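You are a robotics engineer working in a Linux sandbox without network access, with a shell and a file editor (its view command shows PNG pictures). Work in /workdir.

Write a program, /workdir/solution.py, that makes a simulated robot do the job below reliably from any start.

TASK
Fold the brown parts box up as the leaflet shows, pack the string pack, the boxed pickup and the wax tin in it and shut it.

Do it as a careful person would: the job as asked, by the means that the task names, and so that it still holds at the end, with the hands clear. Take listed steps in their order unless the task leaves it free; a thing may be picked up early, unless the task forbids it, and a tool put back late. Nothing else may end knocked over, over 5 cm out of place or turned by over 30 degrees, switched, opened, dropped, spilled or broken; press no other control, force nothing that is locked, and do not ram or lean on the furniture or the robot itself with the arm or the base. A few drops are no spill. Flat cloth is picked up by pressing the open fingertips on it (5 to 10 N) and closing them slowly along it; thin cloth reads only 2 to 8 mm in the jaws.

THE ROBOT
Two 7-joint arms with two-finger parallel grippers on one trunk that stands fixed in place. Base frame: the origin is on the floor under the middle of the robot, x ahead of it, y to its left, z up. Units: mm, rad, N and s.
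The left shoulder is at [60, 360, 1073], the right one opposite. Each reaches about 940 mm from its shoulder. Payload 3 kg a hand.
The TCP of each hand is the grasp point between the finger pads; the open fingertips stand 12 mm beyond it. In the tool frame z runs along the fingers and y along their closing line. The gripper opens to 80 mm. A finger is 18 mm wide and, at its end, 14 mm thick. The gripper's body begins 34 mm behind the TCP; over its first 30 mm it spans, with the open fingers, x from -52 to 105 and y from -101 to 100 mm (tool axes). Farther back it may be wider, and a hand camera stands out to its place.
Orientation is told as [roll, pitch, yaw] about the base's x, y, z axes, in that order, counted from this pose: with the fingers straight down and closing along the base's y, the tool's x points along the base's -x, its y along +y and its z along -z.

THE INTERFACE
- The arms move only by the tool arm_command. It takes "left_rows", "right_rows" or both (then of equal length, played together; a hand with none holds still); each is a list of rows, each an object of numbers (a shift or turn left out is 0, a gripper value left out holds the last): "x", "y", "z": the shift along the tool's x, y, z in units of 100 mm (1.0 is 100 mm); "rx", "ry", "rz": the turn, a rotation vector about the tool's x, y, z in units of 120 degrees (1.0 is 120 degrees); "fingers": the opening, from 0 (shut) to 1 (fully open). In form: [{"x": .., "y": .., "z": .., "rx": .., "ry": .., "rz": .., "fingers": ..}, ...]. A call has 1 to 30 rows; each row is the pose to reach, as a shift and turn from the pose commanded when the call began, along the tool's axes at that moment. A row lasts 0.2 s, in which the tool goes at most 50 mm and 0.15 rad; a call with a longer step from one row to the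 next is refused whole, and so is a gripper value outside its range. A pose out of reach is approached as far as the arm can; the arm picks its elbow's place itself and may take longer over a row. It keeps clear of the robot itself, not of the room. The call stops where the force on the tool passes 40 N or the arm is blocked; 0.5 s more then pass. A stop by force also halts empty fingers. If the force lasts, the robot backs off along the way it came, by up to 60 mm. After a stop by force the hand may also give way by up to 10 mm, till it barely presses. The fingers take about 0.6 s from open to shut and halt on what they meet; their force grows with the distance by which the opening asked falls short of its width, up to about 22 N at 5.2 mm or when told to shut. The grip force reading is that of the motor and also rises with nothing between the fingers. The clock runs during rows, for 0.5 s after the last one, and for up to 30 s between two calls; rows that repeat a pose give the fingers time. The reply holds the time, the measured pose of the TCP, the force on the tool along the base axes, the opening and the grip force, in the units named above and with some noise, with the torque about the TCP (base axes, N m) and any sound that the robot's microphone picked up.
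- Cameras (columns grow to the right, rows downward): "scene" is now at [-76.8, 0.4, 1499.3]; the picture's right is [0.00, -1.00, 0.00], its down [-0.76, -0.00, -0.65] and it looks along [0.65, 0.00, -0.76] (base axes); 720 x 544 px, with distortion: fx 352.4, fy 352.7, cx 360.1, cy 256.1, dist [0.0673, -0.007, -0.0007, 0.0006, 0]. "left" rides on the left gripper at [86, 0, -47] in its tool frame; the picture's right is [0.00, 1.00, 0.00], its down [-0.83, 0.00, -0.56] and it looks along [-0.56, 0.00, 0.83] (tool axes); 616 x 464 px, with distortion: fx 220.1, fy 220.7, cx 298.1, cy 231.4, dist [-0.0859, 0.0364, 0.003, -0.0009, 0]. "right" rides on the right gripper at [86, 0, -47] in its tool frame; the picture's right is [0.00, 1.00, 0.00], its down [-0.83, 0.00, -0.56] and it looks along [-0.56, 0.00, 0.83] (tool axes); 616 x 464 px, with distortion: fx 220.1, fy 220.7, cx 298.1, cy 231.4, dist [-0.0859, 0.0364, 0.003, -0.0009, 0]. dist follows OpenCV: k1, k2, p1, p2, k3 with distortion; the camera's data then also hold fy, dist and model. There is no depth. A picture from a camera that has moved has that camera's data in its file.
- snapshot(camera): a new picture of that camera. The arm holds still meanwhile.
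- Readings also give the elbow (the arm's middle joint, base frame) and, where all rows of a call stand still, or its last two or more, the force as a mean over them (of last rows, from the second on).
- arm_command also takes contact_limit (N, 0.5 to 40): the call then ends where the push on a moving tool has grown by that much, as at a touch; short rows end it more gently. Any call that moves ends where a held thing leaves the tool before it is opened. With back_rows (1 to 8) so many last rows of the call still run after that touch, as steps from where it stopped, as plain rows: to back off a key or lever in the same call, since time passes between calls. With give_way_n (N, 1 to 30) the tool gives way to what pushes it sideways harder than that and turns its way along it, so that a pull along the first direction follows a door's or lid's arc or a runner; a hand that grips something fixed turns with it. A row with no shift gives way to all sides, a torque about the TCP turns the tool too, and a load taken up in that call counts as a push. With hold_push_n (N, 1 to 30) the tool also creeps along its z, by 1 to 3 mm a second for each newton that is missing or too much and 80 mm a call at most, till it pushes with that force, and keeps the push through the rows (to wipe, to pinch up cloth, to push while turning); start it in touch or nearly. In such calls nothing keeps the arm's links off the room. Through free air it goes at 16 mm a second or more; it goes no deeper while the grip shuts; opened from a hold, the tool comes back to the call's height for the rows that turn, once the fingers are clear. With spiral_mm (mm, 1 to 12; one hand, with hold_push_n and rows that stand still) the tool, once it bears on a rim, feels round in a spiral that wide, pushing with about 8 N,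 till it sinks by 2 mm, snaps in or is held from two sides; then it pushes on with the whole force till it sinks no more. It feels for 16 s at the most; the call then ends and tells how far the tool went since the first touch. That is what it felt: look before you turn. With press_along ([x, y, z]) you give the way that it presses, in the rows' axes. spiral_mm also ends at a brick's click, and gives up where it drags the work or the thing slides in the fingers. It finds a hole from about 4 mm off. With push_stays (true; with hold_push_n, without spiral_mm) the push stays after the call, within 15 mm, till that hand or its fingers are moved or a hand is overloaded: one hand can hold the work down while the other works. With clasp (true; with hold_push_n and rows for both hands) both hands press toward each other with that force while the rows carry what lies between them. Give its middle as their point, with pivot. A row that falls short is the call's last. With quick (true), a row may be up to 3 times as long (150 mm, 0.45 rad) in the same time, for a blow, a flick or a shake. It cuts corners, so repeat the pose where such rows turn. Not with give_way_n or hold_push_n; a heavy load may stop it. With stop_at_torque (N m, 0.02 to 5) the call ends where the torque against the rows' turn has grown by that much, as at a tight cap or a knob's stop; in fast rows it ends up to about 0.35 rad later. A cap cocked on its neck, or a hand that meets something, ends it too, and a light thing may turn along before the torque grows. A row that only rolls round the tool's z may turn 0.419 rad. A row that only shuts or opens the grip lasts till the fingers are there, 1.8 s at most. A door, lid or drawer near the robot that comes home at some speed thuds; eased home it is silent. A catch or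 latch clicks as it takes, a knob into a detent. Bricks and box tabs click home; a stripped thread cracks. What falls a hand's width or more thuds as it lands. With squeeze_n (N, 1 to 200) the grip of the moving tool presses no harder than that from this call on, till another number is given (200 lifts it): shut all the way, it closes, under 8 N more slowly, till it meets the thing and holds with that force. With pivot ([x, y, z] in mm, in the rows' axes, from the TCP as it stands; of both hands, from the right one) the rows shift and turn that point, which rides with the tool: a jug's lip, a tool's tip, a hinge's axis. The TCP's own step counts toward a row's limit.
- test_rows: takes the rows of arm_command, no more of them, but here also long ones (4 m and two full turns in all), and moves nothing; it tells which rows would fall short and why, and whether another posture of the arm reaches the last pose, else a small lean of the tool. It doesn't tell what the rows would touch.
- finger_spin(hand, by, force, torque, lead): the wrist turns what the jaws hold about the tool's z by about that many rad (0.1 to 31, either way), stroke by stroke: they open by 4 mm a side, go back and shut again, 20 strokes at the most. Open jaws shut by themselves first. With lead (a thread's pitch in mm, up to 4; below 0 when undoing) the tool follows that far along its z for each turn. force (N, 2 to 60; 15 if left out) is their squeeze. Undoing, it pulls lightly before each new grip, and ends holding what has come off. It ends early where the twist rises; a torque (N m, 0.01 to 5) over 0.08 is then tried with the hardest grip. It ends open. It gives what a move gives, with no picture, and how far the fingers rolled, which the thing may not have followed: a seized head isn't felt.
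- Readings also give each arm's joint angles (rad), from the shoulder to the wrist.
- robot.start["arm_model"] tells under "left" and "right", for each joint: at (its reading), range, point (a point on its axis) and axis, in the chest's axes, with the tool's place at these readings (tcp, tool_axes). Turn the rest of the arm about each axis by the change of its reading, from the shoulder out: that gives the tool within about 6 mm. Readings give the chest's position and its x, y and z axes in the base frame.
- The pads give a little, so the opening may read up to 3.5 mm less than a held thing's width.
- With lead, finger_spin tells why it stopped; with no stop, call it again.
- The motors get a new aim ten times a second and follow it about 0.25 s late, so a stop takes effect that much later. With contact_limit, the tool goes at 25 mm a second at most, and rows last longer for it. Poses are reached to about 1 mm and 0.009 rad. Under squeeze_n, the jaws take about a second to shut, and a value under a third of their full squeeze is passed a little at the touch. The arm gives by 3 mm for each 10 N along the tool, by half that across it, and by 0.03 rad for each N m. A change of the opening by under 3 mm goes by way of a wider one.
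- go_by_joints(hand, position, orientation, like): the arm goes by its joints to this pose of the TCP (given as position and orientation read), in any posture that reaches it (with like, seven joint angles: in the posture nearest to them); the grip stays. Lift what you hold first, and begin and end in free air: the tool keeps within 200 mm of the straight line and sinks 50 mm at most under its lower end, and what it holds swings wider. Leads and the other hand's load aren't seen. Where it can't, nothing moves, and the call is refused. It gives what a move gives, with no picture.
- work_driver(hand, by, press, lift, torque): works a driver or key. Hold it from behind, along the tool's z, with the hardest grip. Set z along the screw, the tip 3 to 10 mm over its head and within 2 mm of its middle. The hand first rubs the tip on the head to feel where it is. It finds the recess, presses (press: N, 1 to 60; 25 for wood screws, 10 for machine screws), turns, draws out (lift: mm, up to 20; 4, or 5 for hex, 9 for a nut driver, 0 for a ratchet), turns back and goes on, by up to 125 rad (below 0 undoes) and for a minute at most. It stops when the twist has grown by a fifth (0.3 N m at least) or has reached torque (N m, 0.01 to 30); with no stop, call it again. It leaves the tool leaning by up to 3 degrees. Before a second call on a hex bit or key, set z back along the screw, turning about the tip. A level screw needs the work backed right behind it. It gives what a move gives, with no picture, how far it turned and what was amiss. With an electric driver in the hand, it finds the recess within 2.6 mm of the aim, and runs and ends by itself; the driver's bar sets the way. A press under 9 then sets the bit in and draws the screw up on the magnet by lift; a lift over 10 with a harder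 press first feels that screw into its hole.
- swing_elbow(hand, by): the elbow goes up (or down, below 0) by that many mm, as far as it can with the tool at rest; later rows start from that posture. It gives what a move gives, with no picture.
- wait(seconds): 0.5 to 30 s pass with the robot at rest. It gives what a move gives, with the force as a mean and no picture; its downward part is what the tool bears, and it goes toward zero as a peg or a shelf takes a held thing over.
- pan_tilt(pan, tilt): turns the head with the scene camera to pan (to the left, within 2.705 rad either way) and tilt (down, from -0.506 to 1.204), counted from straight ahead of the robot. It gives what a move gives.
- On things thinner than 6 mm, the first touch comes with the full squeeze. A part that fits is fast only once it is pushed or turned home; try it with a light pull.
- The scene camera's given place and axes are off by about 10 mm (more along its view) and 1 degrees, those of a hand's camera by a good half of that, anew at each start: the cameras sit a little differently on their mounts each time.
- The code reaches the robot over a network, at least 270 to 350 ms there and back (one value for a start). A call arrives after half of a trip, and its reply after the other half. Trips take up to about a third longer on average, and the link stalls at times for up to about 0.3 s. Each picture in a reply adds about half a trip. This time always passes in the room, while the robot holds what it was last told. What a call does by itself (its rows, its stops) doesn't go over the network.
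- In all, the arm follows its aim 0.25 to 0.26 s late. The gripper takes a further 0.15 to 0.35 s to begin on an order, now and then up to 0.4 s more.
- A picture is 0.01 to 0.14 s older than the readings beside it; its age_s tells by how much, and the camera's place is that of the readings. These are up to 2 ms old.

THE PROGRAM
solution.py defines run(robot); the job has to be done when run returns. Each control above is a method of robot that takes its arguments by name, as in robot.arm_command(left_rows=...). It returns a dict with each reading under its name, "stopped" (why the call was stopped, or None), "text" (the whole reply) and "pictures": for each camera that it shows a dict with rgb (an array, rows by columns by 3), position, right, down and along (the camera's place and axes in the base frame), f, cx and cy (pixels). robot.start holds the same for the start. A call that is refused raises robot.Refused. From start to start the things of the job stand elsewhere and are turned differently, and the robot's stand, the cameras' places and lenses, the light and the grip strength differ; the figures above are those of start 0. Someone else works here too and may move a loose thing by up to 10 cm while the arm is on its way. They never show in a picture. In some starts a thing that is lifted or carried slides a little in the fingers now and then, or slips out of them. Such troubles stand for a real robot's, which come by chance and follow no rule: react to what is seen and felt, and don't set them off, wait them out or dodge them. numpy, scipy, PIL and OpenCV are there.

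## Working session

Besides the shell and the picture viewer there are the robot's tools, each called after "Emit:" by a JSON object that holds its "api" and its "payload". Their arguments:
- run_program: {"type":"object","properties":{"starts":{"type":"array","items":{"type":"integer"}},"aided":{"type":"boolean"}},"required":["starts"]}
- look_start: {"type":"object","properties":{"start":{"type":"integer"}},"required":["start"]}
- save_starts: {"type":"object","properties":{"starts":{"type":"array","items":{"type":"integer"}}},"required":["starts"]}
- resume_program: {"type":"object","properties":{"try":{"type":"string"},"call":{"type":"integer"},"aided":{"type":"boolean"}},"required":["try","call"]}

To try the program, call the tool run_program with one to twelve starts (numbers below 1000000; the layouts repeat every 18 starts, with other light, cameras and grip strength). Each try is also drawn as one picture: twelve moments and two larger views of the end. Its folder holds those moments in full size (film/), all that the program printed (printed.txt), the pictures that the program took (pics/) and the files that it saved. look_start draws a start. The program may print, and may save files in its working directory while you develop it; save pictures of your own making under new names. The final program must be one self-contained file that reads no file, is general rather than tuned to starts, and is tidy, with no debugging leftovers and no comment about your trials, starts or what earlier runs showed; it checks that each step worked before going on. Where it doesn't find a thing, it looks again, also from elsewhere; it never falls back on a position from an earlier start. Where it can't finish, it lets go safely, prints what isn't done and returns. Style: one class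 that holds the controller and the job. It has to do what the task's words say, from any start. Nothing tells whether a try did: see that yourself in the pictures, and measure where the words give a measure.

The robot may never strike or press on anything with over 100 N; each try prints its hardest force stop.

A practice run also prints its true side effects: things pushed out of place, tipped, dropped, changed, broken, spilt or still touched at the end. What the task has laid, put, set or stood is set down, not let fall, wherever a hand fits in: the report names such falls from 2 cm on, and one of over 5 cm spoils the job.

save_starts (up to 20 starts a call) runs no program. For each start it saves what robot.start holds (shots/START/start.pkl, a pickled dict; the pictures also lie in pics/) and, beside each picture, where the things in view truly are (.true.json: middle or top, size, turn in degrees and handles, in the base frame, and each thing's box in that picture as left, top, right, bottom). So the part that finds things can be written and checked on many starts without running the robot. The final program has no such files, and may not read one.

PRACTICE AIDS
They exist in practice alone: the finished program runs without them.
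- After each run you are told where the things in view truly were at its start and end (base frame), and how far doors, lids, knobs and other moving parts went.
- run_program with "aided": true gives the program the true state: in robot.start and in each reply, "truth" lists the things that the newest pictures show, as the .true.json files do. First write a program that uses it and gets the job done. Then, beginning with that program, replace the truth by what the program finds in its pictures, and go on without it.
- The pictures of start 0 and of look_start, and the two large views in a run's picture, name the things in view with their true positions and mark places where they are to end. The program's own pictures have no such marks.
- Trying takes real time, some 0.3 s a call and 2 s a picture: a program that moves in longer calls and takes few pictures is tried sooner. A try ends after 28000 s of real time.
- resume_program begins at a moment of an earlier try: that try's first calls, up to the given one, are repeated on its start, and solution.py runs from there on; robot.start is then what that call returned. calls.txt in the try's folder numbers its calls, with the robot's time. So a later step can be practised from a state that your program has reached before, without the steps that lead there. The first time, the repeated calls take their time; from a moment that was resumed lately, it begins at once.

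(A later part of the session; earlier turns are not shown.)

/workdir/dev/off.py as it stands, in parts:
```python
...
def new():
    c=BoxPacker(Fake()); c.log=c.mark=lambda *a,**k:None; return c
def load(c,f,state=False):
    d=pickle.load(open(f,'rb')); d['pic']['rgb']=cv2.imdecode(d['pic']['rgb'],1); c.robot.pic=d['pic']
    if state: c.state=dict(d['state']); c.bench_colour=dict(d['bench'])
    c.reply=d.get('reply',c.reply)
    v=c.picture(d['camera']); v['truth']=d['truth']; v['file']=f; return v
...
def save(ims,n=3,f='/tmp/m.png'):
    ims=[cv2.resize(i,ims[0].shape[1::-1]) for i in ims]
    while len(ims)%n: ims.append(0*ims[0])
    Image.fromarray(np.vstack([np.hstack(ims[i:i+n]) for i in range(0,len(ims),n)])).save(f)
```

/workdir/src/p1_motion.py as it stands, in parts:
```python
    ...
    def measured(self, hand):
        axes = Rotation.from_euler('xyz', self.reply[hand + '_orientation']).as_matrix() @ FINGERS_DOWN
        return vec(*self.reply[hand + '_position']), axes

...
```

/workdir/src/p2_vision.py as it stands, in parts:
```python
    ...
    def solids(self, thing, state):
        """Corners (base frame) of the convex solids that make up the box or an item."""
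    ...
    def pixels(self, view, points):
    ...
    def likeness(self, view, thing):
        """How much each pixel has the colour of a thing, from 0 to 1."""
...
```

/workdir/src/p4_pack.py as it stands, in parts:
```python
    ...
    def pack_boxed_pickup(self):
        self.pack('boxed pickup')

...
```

```bash
cd /workdir; cat dev/mk.py dev/wrap.py dev/exp.py dev/off.py dev/evi.py dev/sum.sh dev/sub.py; ls runs | tail -30
```

```text
#!/usr/bin/env python3
# mk.py "stmts" [run call]   | mk.py final
import sys,glob,re,zlib
W='/workdir/'
src=''.join(open(f).read() for f in sorted(glob.glob(W+'src/p*.py')))
if sys.argv[1]=='final':
    src=''.join(l for l in src.splitlines(True) if '#DEV' not in l)
else:
    am=[l for l in open(W+'dev/base1.py') if l.startswith('AM0=')][0]
    saved=zlib.compress(open(glob.glob(f'{W}runs/{sys.argv[2]}*/**/s{int(sys.argv[3]):03d}.pkl',recursive=True)[0],'rb').read()) if len(sys.argv)>2 else None
    src+=open(W+'dev/wrap.py').read()+am+f'N0={int(sys.argv[-1]) if saved else 0}\nSAVED={saved!r}\n'+open(W+'dev/exp.py').read()+'def dev(c):\n    '+sys.argv[1]+'\n'
open(W+'solution.py','w').write(src); compile(src,'s','exec')


# ======================= dev only
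import pickle, time, traceback
np.set_printoptions(precision=1,suppress=True,linewidth=200)
SH={'near side':'Ns','far side':'Fs','near front ear':'NFe','far front ear':'FFe','near back ear':'NBe','far back ear':'FBe','front wall':'F','wall top':'T','inner wall':'I','back wall':'B','lid':'Lid','near wing':'Nw','far wing':'Fw','flap':'Fl'}
def tname(p): return 'brown parts box '+p.replace('near','left').replace('far','right').replace('wing','lid wing').replace('flap','lid flap')
def f0(v): return '['+' '.join(f'{x:.0f}' for x in v)+']'
def f1(v): return '['+' '.join(f'{x:.1f}' for x in v)+']'
LOG=open('log.txt','w')
def say(*a): print(*a,file=LOG,flush=True)
class Spy:
    def __init__(s,r,n0):
        s.r=r; s.Refused=r.Refused; s.start=dict(r.start); s.n=n0; s.T={}; s.now={}; s.take(s.start); s.pics=[]; s.worst=(9,)
        if 'left_position' not in s.start: s.start.update(s.wait(seconds=.5))
        s.start.setdefault('arm_model',AM0)
    def take(s,r):
        if r.get('truth') is not None:
            s.now={x['name']:x for x in r['truth']}; s.T.update(s.now)
    def __getattr__(s,k):
        def f(**a):
            r=getattr(s.r,k)(**a); s.n+=1; s.take(r)
            for l in r['text'].split('\n'):
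                if k!='snapshot' and not l.startswith(('t:','left_','right_','chest','head','left joints','right joints','stops so')) and 'changed by as much' not in l: say(f'   !#{s.n}',l[:200])
            if k!='snapshot':
                for h in HANDS:
                    j=np.array(r[h+'_joint angles']); lo,hi=np.transpose(AM0[h]['range']); m=np.minimum(j-lo,hi-j)
                    s.worst=min(s.worst,(round(m.min(),2),h[0],int(m.argmin())+1))
            if k=='snapshot':
                p=dict(r['pictures'][a['camera']]); p['rgb']=cv2.imencode('.png',p['rgb'])[1]
                pickle.dump(dict(pic=p,camera=a['camera'],truth=s.now,state=dict(s.c.state),bench=dict(s.c.bench_colour),reply={k:v for k,v in s.c.reply.items() if k not in('pictures','truth')}),open(f'v{s.n:03d}.pkl','wb'))
            return r
        return f
class Dev(BoxPacker):
    def true(s,p):
        x=s.robot.now.get(tname(p))
        if x is None and p.endswith('side'):
            for e in ('front','back'):
                y=s.robot.now.get(tname(p.replace('side',e+' ear')))
                if y:
                    a=s.frame()[1].T@np.array(y['axis']); a*=np.sign(a[2]); return np.degrees(np.arctan2(a[2],a[0]*SIDES[p.split()[0]]))%180
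        return None if x is None else x['now']
    def err(s):
        b=s.robot.now.get('brown parts box')
        if not b: return ''
        y=s.state['box','yaw']; ax=[wrap(np.degrees(np.arctan2(x['axis'][1],x['axis'][0]))-y,0,90) for n,x in s.robot.now.items() if 'axis' in x and n[16:] in('left side','right side','front wall','back wall','lid','wall top','inner wall','lid flap')]
        return f"box{f1(s.to_box(np.array(b['centre']))[:2])}y{(np.mean(ax) if ax else b['yaw']-y):.1f}"+(f"t{b['tilt']}" if b['tilt'] else '')
    def item_error(s,item):
        x=s.robot.now.get(item)
        if not x: return 'unseen'
        p,y=s.place_of(item); t=s.to_box(np.array(x['centre']))-UP*ITEMS[item][2]/2
        return f"true{f0(t)} err{f1(t-p)}"+(f" y{wrap(x['yaw']-s.state[item,'yaw'],0,180):.0f}" if 'tin' not in item else '')+(f" tilt{x['tilt']}" if x['tilt'] else '')
    def log(s,tag,*hs,all=False):
        o=f"#{s.robot.n} {tag} "; seen=s.__dict__.setdefault('seen',{})
        for h in hs: o+=f"{h[0].upper()}{f0(s.tip(h))} F{f0(s.force(h))} g{s.opening(h):.0f} "
        o+=s.err()+' '
        for p,v in SH.items():
            a=s.true(p)
            if a is not None and (all or abs(a-seen.get(p,0))>1.5): o+=f'{v}={a:.0f} '; seen[p]=a
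        say(o)
    def look(s,hand,expected=None,**k):
        try: return super().look(hand,expected,**k)
        finally: s.log(f'look {hand[0]} q={s.share:.2f} '+' '.join(f'{SH[p]}:{s.state[p]:.0f}/{s.true(p) or 0:.0f}' for p in expected or ()))
    def fit(s,*a,**k): s.share=super().fit(*a,**k); return s.share
    def trouble(s,e):
        say('TROUBLE',repr(e)[:120],[f'{f.name}:{f.lineno}' for f in traceback.extract_tb(e.__traceback__)][1:]); s.log('at','left','right',all=True)
    def mark(s,tag):
        s.reply=s.robot.wait(seconds=.5); s.log(f'== {tag} t={s.reply["t"]:.0f} real={time.time()-T0:.0f} J={"".join(map(str,s.robot.worst))}',all=True); s.robot.worst=(9,)
        pickle.dump({k:v for k,v in s.__dict__.items() if k not in('robot','reply','arms','views') and not k.startswith('_')},open(f's{s.robot.n:03d}.pkl','wb'))
T0=time.time()
def run(robot):
    spy=Spy(robot,N0); c=Dev(spy); spy.c=c
    if SAVED: c.__dict__.update(pickle.loads(__import__('zlib').decompress(SAVED)))
    for h in HANDS: c.sync(h)
    try: dev(c)
    except Exception as e: say('EXC',repr(e),[f'{f.name}:{f.lineno}' for f in traceback.extract_tb(e.__traceback__)][3:]); c.log('STOP','left','right',all=True); print('STOP',e)
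def go(c,a=None,b=None):
    S=c.steps(); N=[s.__name__ for s in S]
    for s in S[N.index(a) if a else 0:N.index(b)+1 if b else None]:
        if not c.attempt(s): print('FAILED',s.__name__); c.clear_hands(); break
def truebox(c,du=0,dv=0):
    c.reply=c.robot.wait(seconds=.5); b=c.robot.now['brown parts box']
    ax=[wrap(np.degrees(np.arctan2(x['axis'][1],x['axis'][0])),b['yaw'],90) for n,x in c.robot.now.items() if 'axis' in x and n[16:] in('left side','right side','front wall','back wall','lid','wall top','inner wall','lid flap')]
    c.state.update({('box','x'):b['centre'][0]+du,('box','y'):b['centre'][1]+dv,('box','yaw'):np.mean(ax)})
    for h in HANDS: c.sync(h)
def fine(c,tag,h='right'):
    F,T,I=[c.true(p) or 0 for p in ('front wall','wall top','inner wall')]
    v=-71.7-48.8*cos(F)-6.9*cos(F+T)-49.6*cos(F+T+I); z=1.5+48.8*sin(F)+6.9*sin(F+T)+49.6*sin(F+T+I)
    say(f"#{c.robot.n} {tag} {f1(c.tip(h))} F{f0(c.force(h))} g{c.opening(h):.1f}/{c.reply[h+'_gripper_force']:.0f} F{F:.1f} T{T:.1f} I{I:.1f} tab {v:.1f} {z:.1f} k{c.clicks} att{f1(attitude_of(c.frame()[1].T@c.measured(h)[1],h))} {c.err()}")
def expA(c):
    h='right'; truebox(c); fine(c,'start')
    c.shift('left',40*UP); fine(c,'left off')
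    for n in (4,7,10,15,200):
        c.stay(h,6,grip=0,squeeze_n=n); fine(c,f'sq{n}')
        if c.clicks: return
    for n in (12,8,6,5,4,3,2,1):
        c.stay(h,6,grip=0,squeeze_n=n); fine(c,f'sq{n}')
        if c.clicks: return
import glob,pickle,sys,os
from PIL import Image
W='/workdir/'
exec(''.join(open(f).read() for f in sorted(glob.glob(W+'src/p*.py'))))
np.set_printoptions(precision=1,suppress=True,linewidth=200)
class Fake:
    start=pickle.load(open(W+'shots/0/start.pkl','rb'))
    def snapshot(s,camera): return {'pictures':{camera:s.pic}}
def new():
    c=BoxPacker(Fake()); c.log=c.mark=lambda *a,**k:None; return c
def load(c,f,state=False):
    d=pickle.load(open(f,'rb')); d['pic']['rgb']=cv2.imdecode(d['pic']['rgb'],1); c.robot.pic=d['pic']
    if state: c.state=dict(d['state']); c.bench_colour=dict(d['bench'])
    c.reply=d.get('reply',c.reply)
    v=c.picture(d['camera']); v['truth']=d['truth']; v['file']=f; return v
def draw(c,v,thing='box',z=2,edges=True):
    im=cv2.resize(v['rgb'],None,fx=z,fy=z,interpolation=cv2.INTER_CUBIC)
    P=lambda p:((c.pixels(v,p)+.5)*z-.5)
    for s in c.solids(thing,c.state):
        r=s[1::2]; pts=np.concatenate([np.linspace(a,b,6) for a,b in zip(r,np.roll(r,-1,0))])
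        cv2.polylines(im,[(P(pts)*16).astype(np.int32)],True,(0,255,255),1,cv2.LINE_AA,4)
    if edges:
        m=c.edges(thing,v,4); eye,ax=c.camera(v,c.state)
        for p in P(eye+m['rays']@ax.T): cv2.circle(im,tuple((p*16).astype(int)),16,(255,0,0),-1,cv2.LINE_AA,4)
    return im
def save(ims,n=3,f='/tmp/m.png'):
    ims=[cv2.resize(i,ims[0].shape[1::-1]) for i in ims]
    while len(ims)%n: ims.append(0*ims[0])
    Image.fromarray(np.vstack([np.hstack(ims[i:i+n]) for i in range(0,len(ims),n)])).save(f)
from off import *
item=sys.argv[1]; rng=np.random.default_rng(0)
res=[]
for f in sorted(sum([glob.glob(W+f'runs/{r}*/v*.pkl') for r in sys.argv[2:]],[])):
    d=pickle.load(open(f,'rb'))
    if int(f[-7:-4])<440 or 'reply' not in d or d['camera']=='scene': continue
    c=new(); v=load(c,f,True); t=d['truth'].get(item)
    tip=c.measured(d['camera'])[0]
    if t and t['centre'][2]>765: continue
    near=t and np.linalg.norm((tip-t['centre'])[:2])<110
    if t and not near and np.linalg.norm((tip-t['centre'])[:2],np.inf)<210: continue
    c.state[item,'x'],c.state[item,'y']=tip[:2]; c.state[item,'z']=0
    sc=c.search(item,v,c.frame(item)[0],150,range(0,180,5 if item!='wax tin' else 180)); q=c.fit(item,[v],{})
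    e=np.linalg.norm(c.frame(item)[0][:2]-t['centre'][:2]) if near else -1
    y=wrap(c.state[item,'yaw']-t['yaw'],0,180) if near and item!='wax tin' else 0
    res.append((e<0,round(sc,2),round(q,2),round(e,1),round(y),f[14:-4],round(tip[2]-740)))
for r in sorted(res):
    if not r[0]: print(*r[1:],end=' | ')
print('\nabsent',[r[1:3]+r[5:6] for r in sorted(res) if r[0]][-5:])
#!/bin/bash
for d in /workdir/runs/$1*; do echo "## $(basename $d) $(grep '==' $d/log.txt | tail -1 | cut -c1-170)"; grep -A1 -E 'TROUBLE|EXC' $d/log.txt | grep -v '^--' | cut -c1-${2:-230}; grep '   !#' $d/log.txt | grep -v click | cut -c1-130 | head -${3:-6}; done
def sub(f,*pairs):
    p='/workdir/'+f if '/' in f else __import__('glob').glob(f'/workdir/src/{f}*')[0]; s=open(p).read()
    for a,b in zip(pairs[::2],pairs[1::2]):
        assert s.count(a)==1,(s.count(a),a); s=s.replace(a,b)
    open(p,'w').write(s)
def method(f,text):
    """replace whole methods by name"""
    import re
    p=__import__('glob').glob(f'/workdir/src/{f}*')[0]; s=open(p).read(); text=text.strip('\n')+'\n'
    name=re.search(r'def (\w+)',text).group(1)
    m=re.search(r'^    def '+name+r'\(.*?\n(?=\n    def |\n    # -----|\n?\Z)',s,re.S|re.M); assert m,name
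    open(p,'w').write(s[:m.start()]+text+s[m.end():])
036_start2
036_start6
037_start3
038_start0
038_start13
038_start9
039_start2
040_start2
041_start2
042_start2
043_start2
044_start2
045_start2
046_start11
046_start6
046_start7
046_start9
047_start9
048_start1
048_start10
048_start11
048_start6
048_start7
048_start9
049_start1
049_start10
049_start13
049_start16
049_start6
049_start9
```

```bash
cd /workdir; grep -n -A14 '== pack_string' runs/049_start6/log.txt | cut -c1-200; cat > /tmp/a.py <<'E'
from off import *
c=new(); ims=[]
for f in ('049_start6/v501','049_start6/v517'):
    v=load(c,f'/workdir/runs/{f}.pkl',True)
    red,yellow,light=np.moveaxis(v['colour'],-1,0)
    g=lambda a:np.repeat((np.clip(a,0,1)*255).astype(np.uint8)[...,None],3,2)
    ims+=[v['rgb'],g(c.likeness(v,'boxed pickup')),g(0.5+cv2.GaussianBlur(red-yellow,(0,0),1.3)*4)]
    print(c.bench_colour)
save(ims,3)
E
dev/py /tmp/a.py
```

```text
116:#495 == pack_string_pack t=1015 real=890 J=0.31r4 box[-0.9 0.0]y0.4 Ns=89 Fs=89 NBe=91 FBe=91 T=90 B=34 Lid=-1 Nw=91 Fw=92 Fl=51 
117-#496 spot boxed pickup 0.66 0.78 true[238 -144 -0] err[-1.0 3.0 -0.5] y1 box[-0.9 0.0]y0.4 
118-#496 grip boxed pickup right [ 239.2 -146.6    7. ] [79.6 -6.9  1.3] True box[-0.9 0.0]y0.4 
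119-#501 spot boxed pickup 0.32 0.18 true[238 -144 -0] err[2.8 3.5 -0.5] y-0 box[-0.9 0.0]y0.4 
120-TROUBLE RuntimeError('the boxed pickup is no longer there') ['pack_boxed_pickup:1201', 'pack:1189', 'fetch:1168', 'take:1046']
121-#501 at L[24 377 199] F[-1 0 1] g0 R[237 -149 90] F[-0 -0 -0] g80 box[-0.9 0.0]y0.4 Fs=89 FFe=90 FBe=91 F=89 T=90 I=89 Lid=-1 Nw=91 Fw=92 Fl=51 
122-#508 look l q=0.99 F:88/89 T:88/90 I:92/89 B:32/34 Lid:1/-1 Fl:49/51 Ns:90/89 NFe:90/0 NBe:91/91 Nw:91/91 Fs:89/89 FFe:90/0 FBe:89/91 Fw:92/92 box[-0.2 0.8]y0.5 
123-#512 spot boxed pickup 0.66 0.81 true[239 -142 -0] err[-1.0 2.9 -0.5] y1 box[-0.2 0.8]y0.5 
124-#512 grip boxed pickup right [ 240.2 -145.2    7. ] [79.6 -6.9  1.3] True box[-0.2 0.8]y0.5 
125-#517 spot boxed pickup 0.28 0.23 true[239 -142 -0] err[0.4 4.4 -0.5] y3 box[-0.2 0.8]y0.5 
126-TROUBLE RuntimeError('the boxed pickup is no longer there') ['pack_boxed_pickup:1201', 'pack:1189', 'fetch:1168', 'take:1046']
127-#517 at L[22 376 200] F[-0 1 -0] g0 R[239 -147 100] F[0 -0 0] g79 box[-0.2 0.8]y0.5 Fs=89 FBe=91 F=89 T=90 I=89 Lid=-1 Nw=91 Fw=92 Fl=51 
128-#524 look l q=0.99 F:88/89 T:88/90 I:92/89 B:33/34 Lid:1/-1 Fl:49/51 Ns:89/89 NFe:90/0 NBe:91/91 Nw:91/91 Fs:89/89 FFe:90/0 FBe:88/91 Fw:91/92 box[0.1 0.6]y0.5 
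129-#528 spot boxed pickup 0.66 0.78 true[239 -143 -0] err[-0.9 3.1 -0.5] y1 box[0.1 0.6]y0.5 
130-#528 grip boxed pickup right [ 240.3 -145.8    7. ] [79.7 -6.9  1.2] True box[0.1 0.6]y0.5 
{'scene': array([-0.,  0.,  0.]), 'left': array([-0.1, -0.1,  0. ]), 'right': array([-0.1, -0. ,  0. ])}
{'scene': array([-0.,  0.,  0.]), 'left': array([-0.1, -0.1,  0. ]), 'right': array([-0.1, -0. ,  0. ])}
```

View /tmp/m.png

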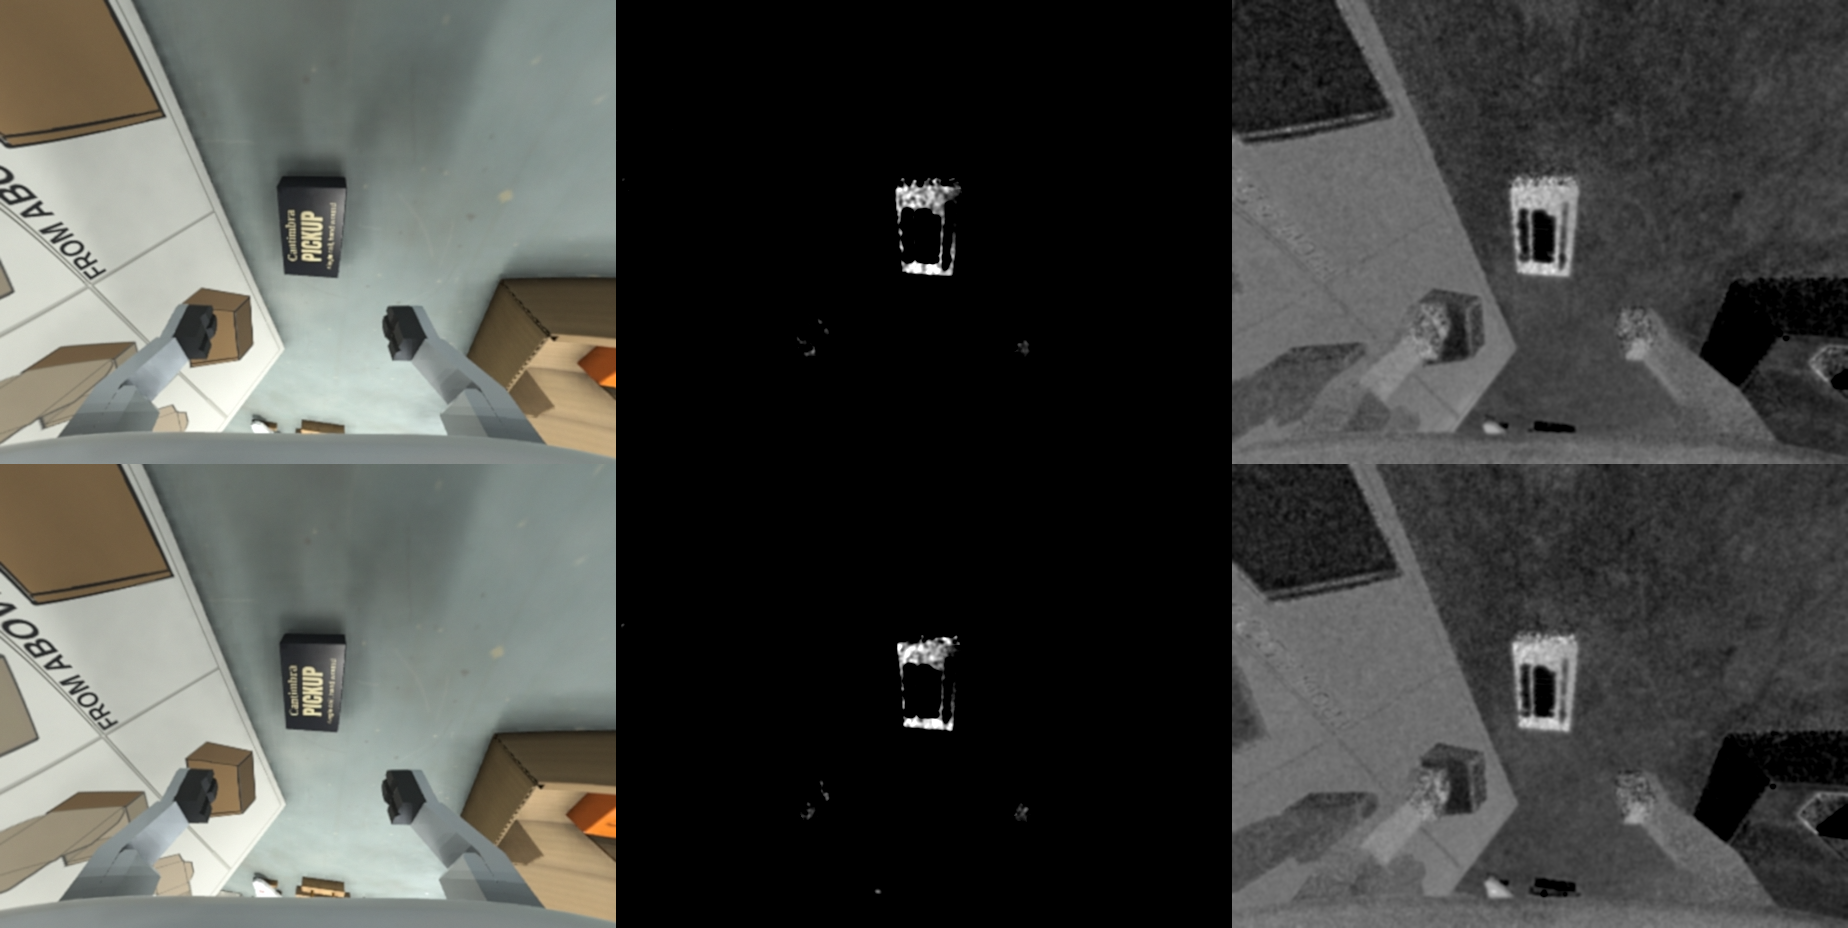

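```bash
cd /workdir; cat > /tmp/a.py <<'E'
from off import *
item='boxed pickup'; ims=[]; seen={}
for f in sorted(glob.glob(W+'runs/04[6-9]*/v*.pkl')):
    if int(f[-7:-4])<440: continue
    d=pickle.load(open(f,'rb'))
    if 'reply' not in d or d['camera']=='scene': continue
    t=d['truth'].get(item)
    if not t: continue
    c=new(); c.reply=d['reply']; tip=c.measured(d['camera'])[0]
    if np.linalg.norm((tip-t['centre'])[:2])>60 or t['centre'][2]>752: continue
    r=f.split('/')[3]; seen[r]=seen.get(r,0)+1
    if seen[r]>2: continue
    v=load(c,f,True)
    x,y=c.pixels(v,np.array(t['centre'],float)).astype(int)
    im=np.pad(v['rgb'],((120,120),(120,120),(0,0)))[y+20:y+220,x+20:x+220].copy()
    cv2.putText(im,f[14:-4],(2,12),0,.4,(255,0,0)); ims.append(im)
save(ims,7); print(len(ims))
E
dev/py /tmp/a.py
```

```text
20
```

View /tmp/m.png

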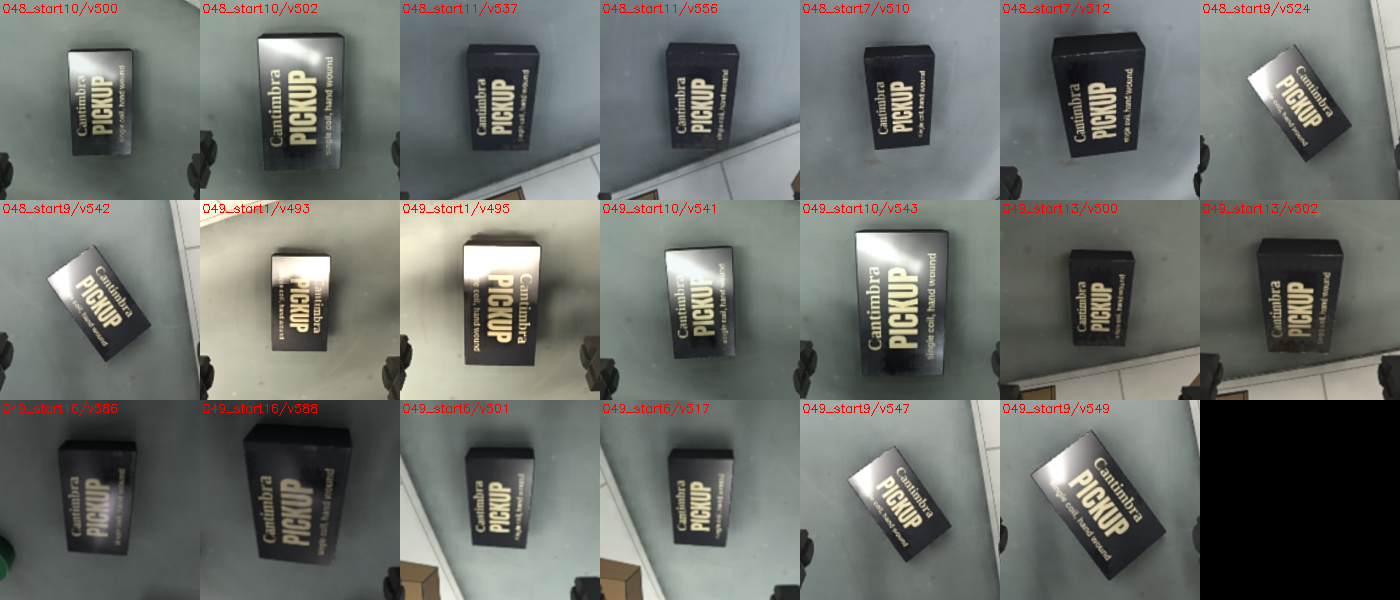

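```bash
cd /workdir; cat > /tmp/a.py <<'E'
from off import *
np.set_printoptions(precision=2)
item='boxed pickup'; ims=[]; seen={}; files=[]
for f in sorted(glob.glob(W+'runs/04[6-9]*/v*.pkl')):
    if int(f[-7:-4])<440: continue
    d=pickle.load(open(f,'rb'))
    if 'reply' not in d or d['camera']=='scene': continue
    t=d['truth'].get(item)
    if not t: continue
    c=new(); c.reply=d['reply']; tip=c.measured(d['camera'])[0]
    if np.linalg.norm((tip-t['centre'])[:2])>60: continue
    r=f.split('/')[3],min(int(t['centre'][2]-749)//3,2); seen[r]=seen.get(r,0)+1
    if seen[r]>1: continue
    v=load(c,f,True)
    c.state.update({(item,'x'):t['centre'][0],(item,'y'):t['centre'][1],(item,'z'):t['centre'][2]-750.5,(item,'yaw'):t['yaw']})
    m=np.zeros(v['rgb'].shape[:2],np.uint8); cv2.fillConvexPoly(m,cv2.convexHull(c.pixels(v,c.solids(item,c.state)[0]).astype(np.int32)),1)
    k=lambda n:np.ones((n,n),np.uint8)
    ins=cv2.erode(m,k(7))>0; ring=(cv2.dilate(m,k(61))-cv2.dilate(m,k(9)))>0
    red,yellow,light=np.moveaxis(cv2.GaussianBlur(v['colour'],(0,0),1.0),-1,0); p=red-yellow; h=red+yellow
    neutral=np.abs(h)<0.12
    print(f[14:-4],r[1],'in p',np.percentile(p[ins],(10,40,60,90)),'h',np.percentile(h[ins],(5,50,95)),'ring p',np.percentile(p[ring],(5,50,95)),'h',np.percentile(h[ring],(5,50,95)),'pic',np.percentile(p[:400][neutral[:400]],(15,30,50)))
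E
dev/py /tmp/a.py
```

```text
048_start10/v500 0 in p [-0.07  0.05  0.08  0.1 ] h [-0.06  0.05  0.32] ring p [-0.03 -0.01  0.01] h [-0.    0.01  0.04] pic [-0.02 -0.01 -0.  ]
048_start11/v537 0 in p [-0.08  0.05  0.09  0.13] h [-0.08  0.01  0.34] ring p [-0.04 -0.02  0.02] h [0.01 0.03 0.09] pic [-0.03 -0.02 -0.01]
048_start11/v565 2 in p [-0.07  0.02  0.06  0.12] h [-0.06 -0.    0.25] ring p [-0.09 -0.04  0.04] h [0.02 0.49 0.76] pic [-0.05 -0.05 -0.03]
048_start11/v581 1 in p [-0.1   0.02  0.06  0.09] h [-0.04  0.08  0.68] ring p [-0.08 -0.04  0.18] h [0.31 0.53 1.19] pic [-0.05 -0.05 -0.04]
048_start7/v510 0 in p [-0.07  0.08  0.12  0.17] h [-0.1  -0.01  0.34] ring p [-0.02 -0.    0.01] h [-0.01  0.    0.02] pic [-0.01 -0.    0.  ]
048_start7/v519 2 in p [-0.03  0.05  0.11  0.18] h [-0.09  0.01  0.2 ] ring p [-0.08 -0.01  0.07] h [-0.01  0.48  0.75] pic [-0.02 -0.02 -0.  ]
048_start7/v536 1 in p [-0.07  0.05  0.09  0.13] h [-0.07  0.06  0.35] ring p [-0.07 -0.01  0.18] h [0.39 0.52 1.34] pic [-0.02 -0.02 -0.01]
048_start9/v524 0 in p [-0.05  0.05  0.09  0.13] h [-0.08  0.07  0.28] ring p [-0.02 -0.01  0.01] h [-0.    0.01  0.03] pic [-0.01 -0.    0.  ]
049_start1/v493 0 in p [-0.09  0.05  0.08  0.13] h [-0.11  0.05  0.34] ring p [-0.02 -0.    0.01] h [-0.    0.02  0.05] pic [-0.01 -0.01  0.  ]
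049_start1/v523 2 in p [-0.07  0.06  0.1   0.2 ] h [-0.16 -0.05  0.28] ring p [-0.08 -0.    0.1 ] h [-0.11  0.43  0.75] pic [-0.01 -0.01 -0.  ]
049_start1/v539 1 in p [-0.13  0.05  0.11  0.15] h [-0.1   0.08  0.32] ring p [-0.1  -0.02  0.07] h [0.21 0.5  1.29] pic [-0.01 -0.01 -0.  ]
049_start10/v541 0 in p [-0.06  0.06  0.09  0.11] h [-0.06  0.05  0.3 ] ring p [-0.03 -0.01  0.01] h [-0.    0.01  0.04] pic [-0.02 -0.01 -0.  ]
049_start10/v571 2 in p [-0.04  0.05  0.1   0.14] h [-0.08 -0.02  0.19] ring p [-0.07 -0.01  0.08] h [-0.01  0.46  0.73] pic [-0.02 -0.01  0.  ]
049_start10/v587 1 in p [-0.06  0.02  0.08  0.12] h [-0.08  0.07  0.47] ring p [-0.05 -0.01  0.18] h [0.26 0.51 0.97] pic [-0.02 -0.01 -0.01]
049_start13/v500 0 in p [-0.08  0.04  0.09  0.15] h [-0.09  0.01  0.35] ring p [-0.03 -0.01  0.03] h [-0.    0.01  0.08] pic [-0.02 -0.01 -0.01]
049_start13/v509 2 in p [-0.05  0.05  0.08  0.14] h [-0.08 -0.04  0.27] ring p [-0.07 -0.01  0.07] h [-0.01  0.46  0.67] pic [-0.02 -0.02 -0.01]
049_start13/v525 1 in p [-0.07  0.03  0.09  0.13] h [-0.08  0.08  0.58] ring p [-0.06 -0.01  0.19] h [0.2  0.48 1.23] pic [-0.02 -0.02 -0.01]
049_start16/v586 0 in p [-0.01  0.08  0.1   0.14] h [-0.09  0.01  0.23] ring p [-0.04 -0.02 -0.  ] h [-0.02 -0.01  0.01] pic [-0.03 -0.02 -0.02]
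049_start16/v595 2 in p [-0.04  0.06  0.09  0.13] h [-0.1  -0.    0.23] ring p [-0.08  0.    0.06] h [0.   0.45 0.71] pic [-0.02 -0.01 -0.  ]
049_start16/v611 1 in p [-0.08  0.03  0.09  0.13] h [-0.08  0.08  0.59] ring p [-0.08 -0.01  0.24] h [0.18 0.51 1.1 ] pic [-0.03 -0.02 -0.01]
049_start6/v501 0 in p [-0.12 -0.01  0.03  0.06] h [-0.02  0.11  0.37] ring p [-0.08 -0.06 -0.05] h [0.06 0.07 0.1 ] pic [-0.08 -0.07 -0.07]
049_start9/v547 0 in p [-0.05  0.05  0.08  0.13] h [-0.08  0.07  0.28] ring p [-0.02 -0.01  0.01] h [-0.    0.01  0.03] pic [-0.01 -0.    0.  ]
049_start9/v578 2 in p [-0.03  0.06  0.12  0.17] h [-0.11 -0.05  0.2 ] ring p [-0.07 -0.01  0.09] h [-0.02  0.46  0.74] pic [-0.01 -0.01  0.  ]
049_start9/v594 1 in p [-0.06  0.05  0.1   0.14] h [-0.08  0.07  0.32] ring p [-0.04 -0.01  0.16] h [0.24 0.49 1.09] pic [-0.02 -0.01 -0.01]
```

```bash
cd /workdir; cat > /tmp/a.py <<'E'
from off import *
for r in ('049_start6','049_start1','048_start11'):
  out={}
  for f in sorted(glob.glob(W+f'runs/{r}/v*.pkl')):
    c=new(); v=load(c,f,True)
    s=cv2.GaussianBlur(v['colour'],(0,0),1.5)[:400:4,::4].reshape(-1,3); m=np.zeros(3)
    for w in (.1,.06,.04,.04): 
        k=np.abs(s-m)[:,:2].max(1)<w; m=np.median(s[k],0) if k.any() else m
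    out.setdefault(v['camera'],[]).append(f'{f[-7:-4]}:{100*m[0]:.0f},{100*m[1]:.0f}({100*k.mean():.0f})')
  for k,o in out.items(): print(r,k,' '.join(o[:36]))
E
dev/py /tmp/a.py
```

```text
049_start6 scene 009:0,-5(42) 040:0,-5(42) 079:0,-5(43) 457:-0,-5(45) 458:-0,-5(45) 459:-0,-5(45) 460:-0,-5(45) 496:-0,-5(44) 512:-0,-5(45) 528:-0,-5(45) 544:0,-5(46)
049_start6 left 013:0,-0(25) 015:1,8(31) 017:-1,-1(20) 020:-0,8(30) 043:-4,-1(20) 113:1,8(50) 123:1,9(52) 134:1,8(47) 145:1,9(41) 220:1,8(33) 232:1,8(36) 267:1,9(36) 320:1,8(61) 368:1,9(71) 378:1,9(71) 387:1,8(67) 408:1,9(68) 418:1,9(70) 427:1,9(59) 436:-0,8(61) 451:0,8(51) 466:1,9(63) 468:1,8(68) 475:1,8(36) 491:1,8(45) 508:1,8(44) 524:1,8(44) 540:1,8(46)
049_start6 right 029:-1,-3(30) 031:0,6(31) 033:1,6(30) 036:-0,6(29) 050:0,6(29) 060:1,7(31) 071:-0,6(38) 082:1,7(39) 083:1,7(39) 085:0,6(27) 094:1,7(36) 106:1,7(53) 169:1,7(38) 179:-1,6(60) 239:-1,6(68) 249:-1,6(68) 255:-1,6(62) 307:-0,6(58) 327:1,0(20) 337:1,7(29) 346:1,7(39) 360:1,7(52) 400:1,7(37) 501:0,7(56) 517:0,7(55) 533:0,7(55) 549:0,7(54)
049_start1 scene 009:-0,-4(31) 042:-0,-4(31) 081:-0,-4(31) 448:-0,-4(31) 449:-0,-4(31) 450:-0,-4(31) 451:-0,-4(31) 487:-0,-4(31) 507:-0,-4(33) 544:-0,-4(32)
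049_start1 left 012:-0,-0(41) 015:0,0(34) 017:-0,-0(23) 021:-1,-0(31) 045:-1,-0(30) 114:0,0(56) 124:0,0(56) 135:0,0(49) 145:0,-0(34) 216:0,0(34) 228:0,0(35) 263:0,0(33) 314:-0,-0(54) 361:0,0(62) 371:0,0(62) 380:0,-0(59) 400:-0,-0(56) 410:0,-0(42) 419:0,-0(54) 428:-1,-0(58) 442:-0,0(45) 457:0,0(71) 459:0,0(74) 466:0,1(28) 482:0,0(40) 493:0,0(70) 495:0,1(58) 514:0,0(74) 516:0,0(79) 523:-1,-0(19) 539:-1,-0(45) 577:0,0(36) 578:0,0(38) 627:-0,0(41) 628:-0,0(39) 659:-0,-0(42)
049_start1 right 030:-0,-0(34) 033:0,-0(34) 035:-0,-0(27) 039:-1,-0(34) 052:-1,-0(30) 062:0,0(31) 073:-1,-1(51) 085:-0,-0(26) 086:-0,-0(26) 088:-0,-0(30) 097:-0,-0(33) 107:-0,-0(45) 167:-0,-0(34) 177:-1,-1(56) 235:-1,-1(61) 245:-1,-1(63) 251:-1,-0(59) 302:-1,-0(51) 321:0,0(22) 331:0,0(24) 340:0,0(33) 353:0,0(45) 393:0,0(36) 550:-1,-0(58) 552:-1,-1(69) 559:-0,-0(35) 569:-0,-0(40) 593:-1,-1(71) 596:-1,-1(70) 599:-1,-1(69) 602:-1,-1(69) 641:-1,-1(71) 644:-1,-1(70)
048_start11 scene 009:0,-3(53) 050:0,-3(52) 091:0,-3(54) 491:0,-3(54) 492:0,-3(53) 493:0,-3(53) 494:0,-3(54) 530:0,-3(54) 551:0,-3(54) 587:0,-3(54)
048_start11 left 014:1,4(36) 017:1,4(32) 020:-1,3(21) 024:-0,4(28) 053:-5,-3(20) 127:-0,4(49) 137:0,4(50) 148:-0,4(43) 159:1,4(34) 231:1,4(34) 244:1,4(32) 280:1,4(32) 321:1,4(38) 355:0,4(56) 402:1,4(66) 412:1,4(67) 421:1,4(61) 442:1,4(64) 452:1,4(65) 461:1,4(56) 470:-1,4(57) 485:-0,4(42) 499:1,4(64) 501:0,4(70) 508:0,4(29) 524:0,4(42) 547:1,4(40) 556:0,4(64) 558:0,4(71) 565:-1,4(18) 581:-1,4(43) 621:1,4(40) 622:0,4(40)
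048_start11 right 034:-0,-5(27) 038:0,2(31) 041:1,2(26) 046:-0,2(25) 061:0,2(32) 071:1,2(33) 082:0,2(43) 096:1,2(36) 097:1,2(36) 099:2,-4(18) 108:1,2(36) 120:1,2(51) 181:0,2(37) 191:-1,1(60) 251:-1,1(64) 261:-1,2(63) 267:-1,2(62) 329:-1,2(57) 346:-1,2(55) 362:2,2(36) 372:2,2(33) 381:1,2(38) 394:1,2(48) 434:1,2(38) 537:0,2(65) 539:0,2(72) 592:-1,2(57) 594:-1,2(63) 601:0,2(29) 611:0,2(42) 638:-1,2(74) 641:-1,2(73) 644:-1,2(73)
```

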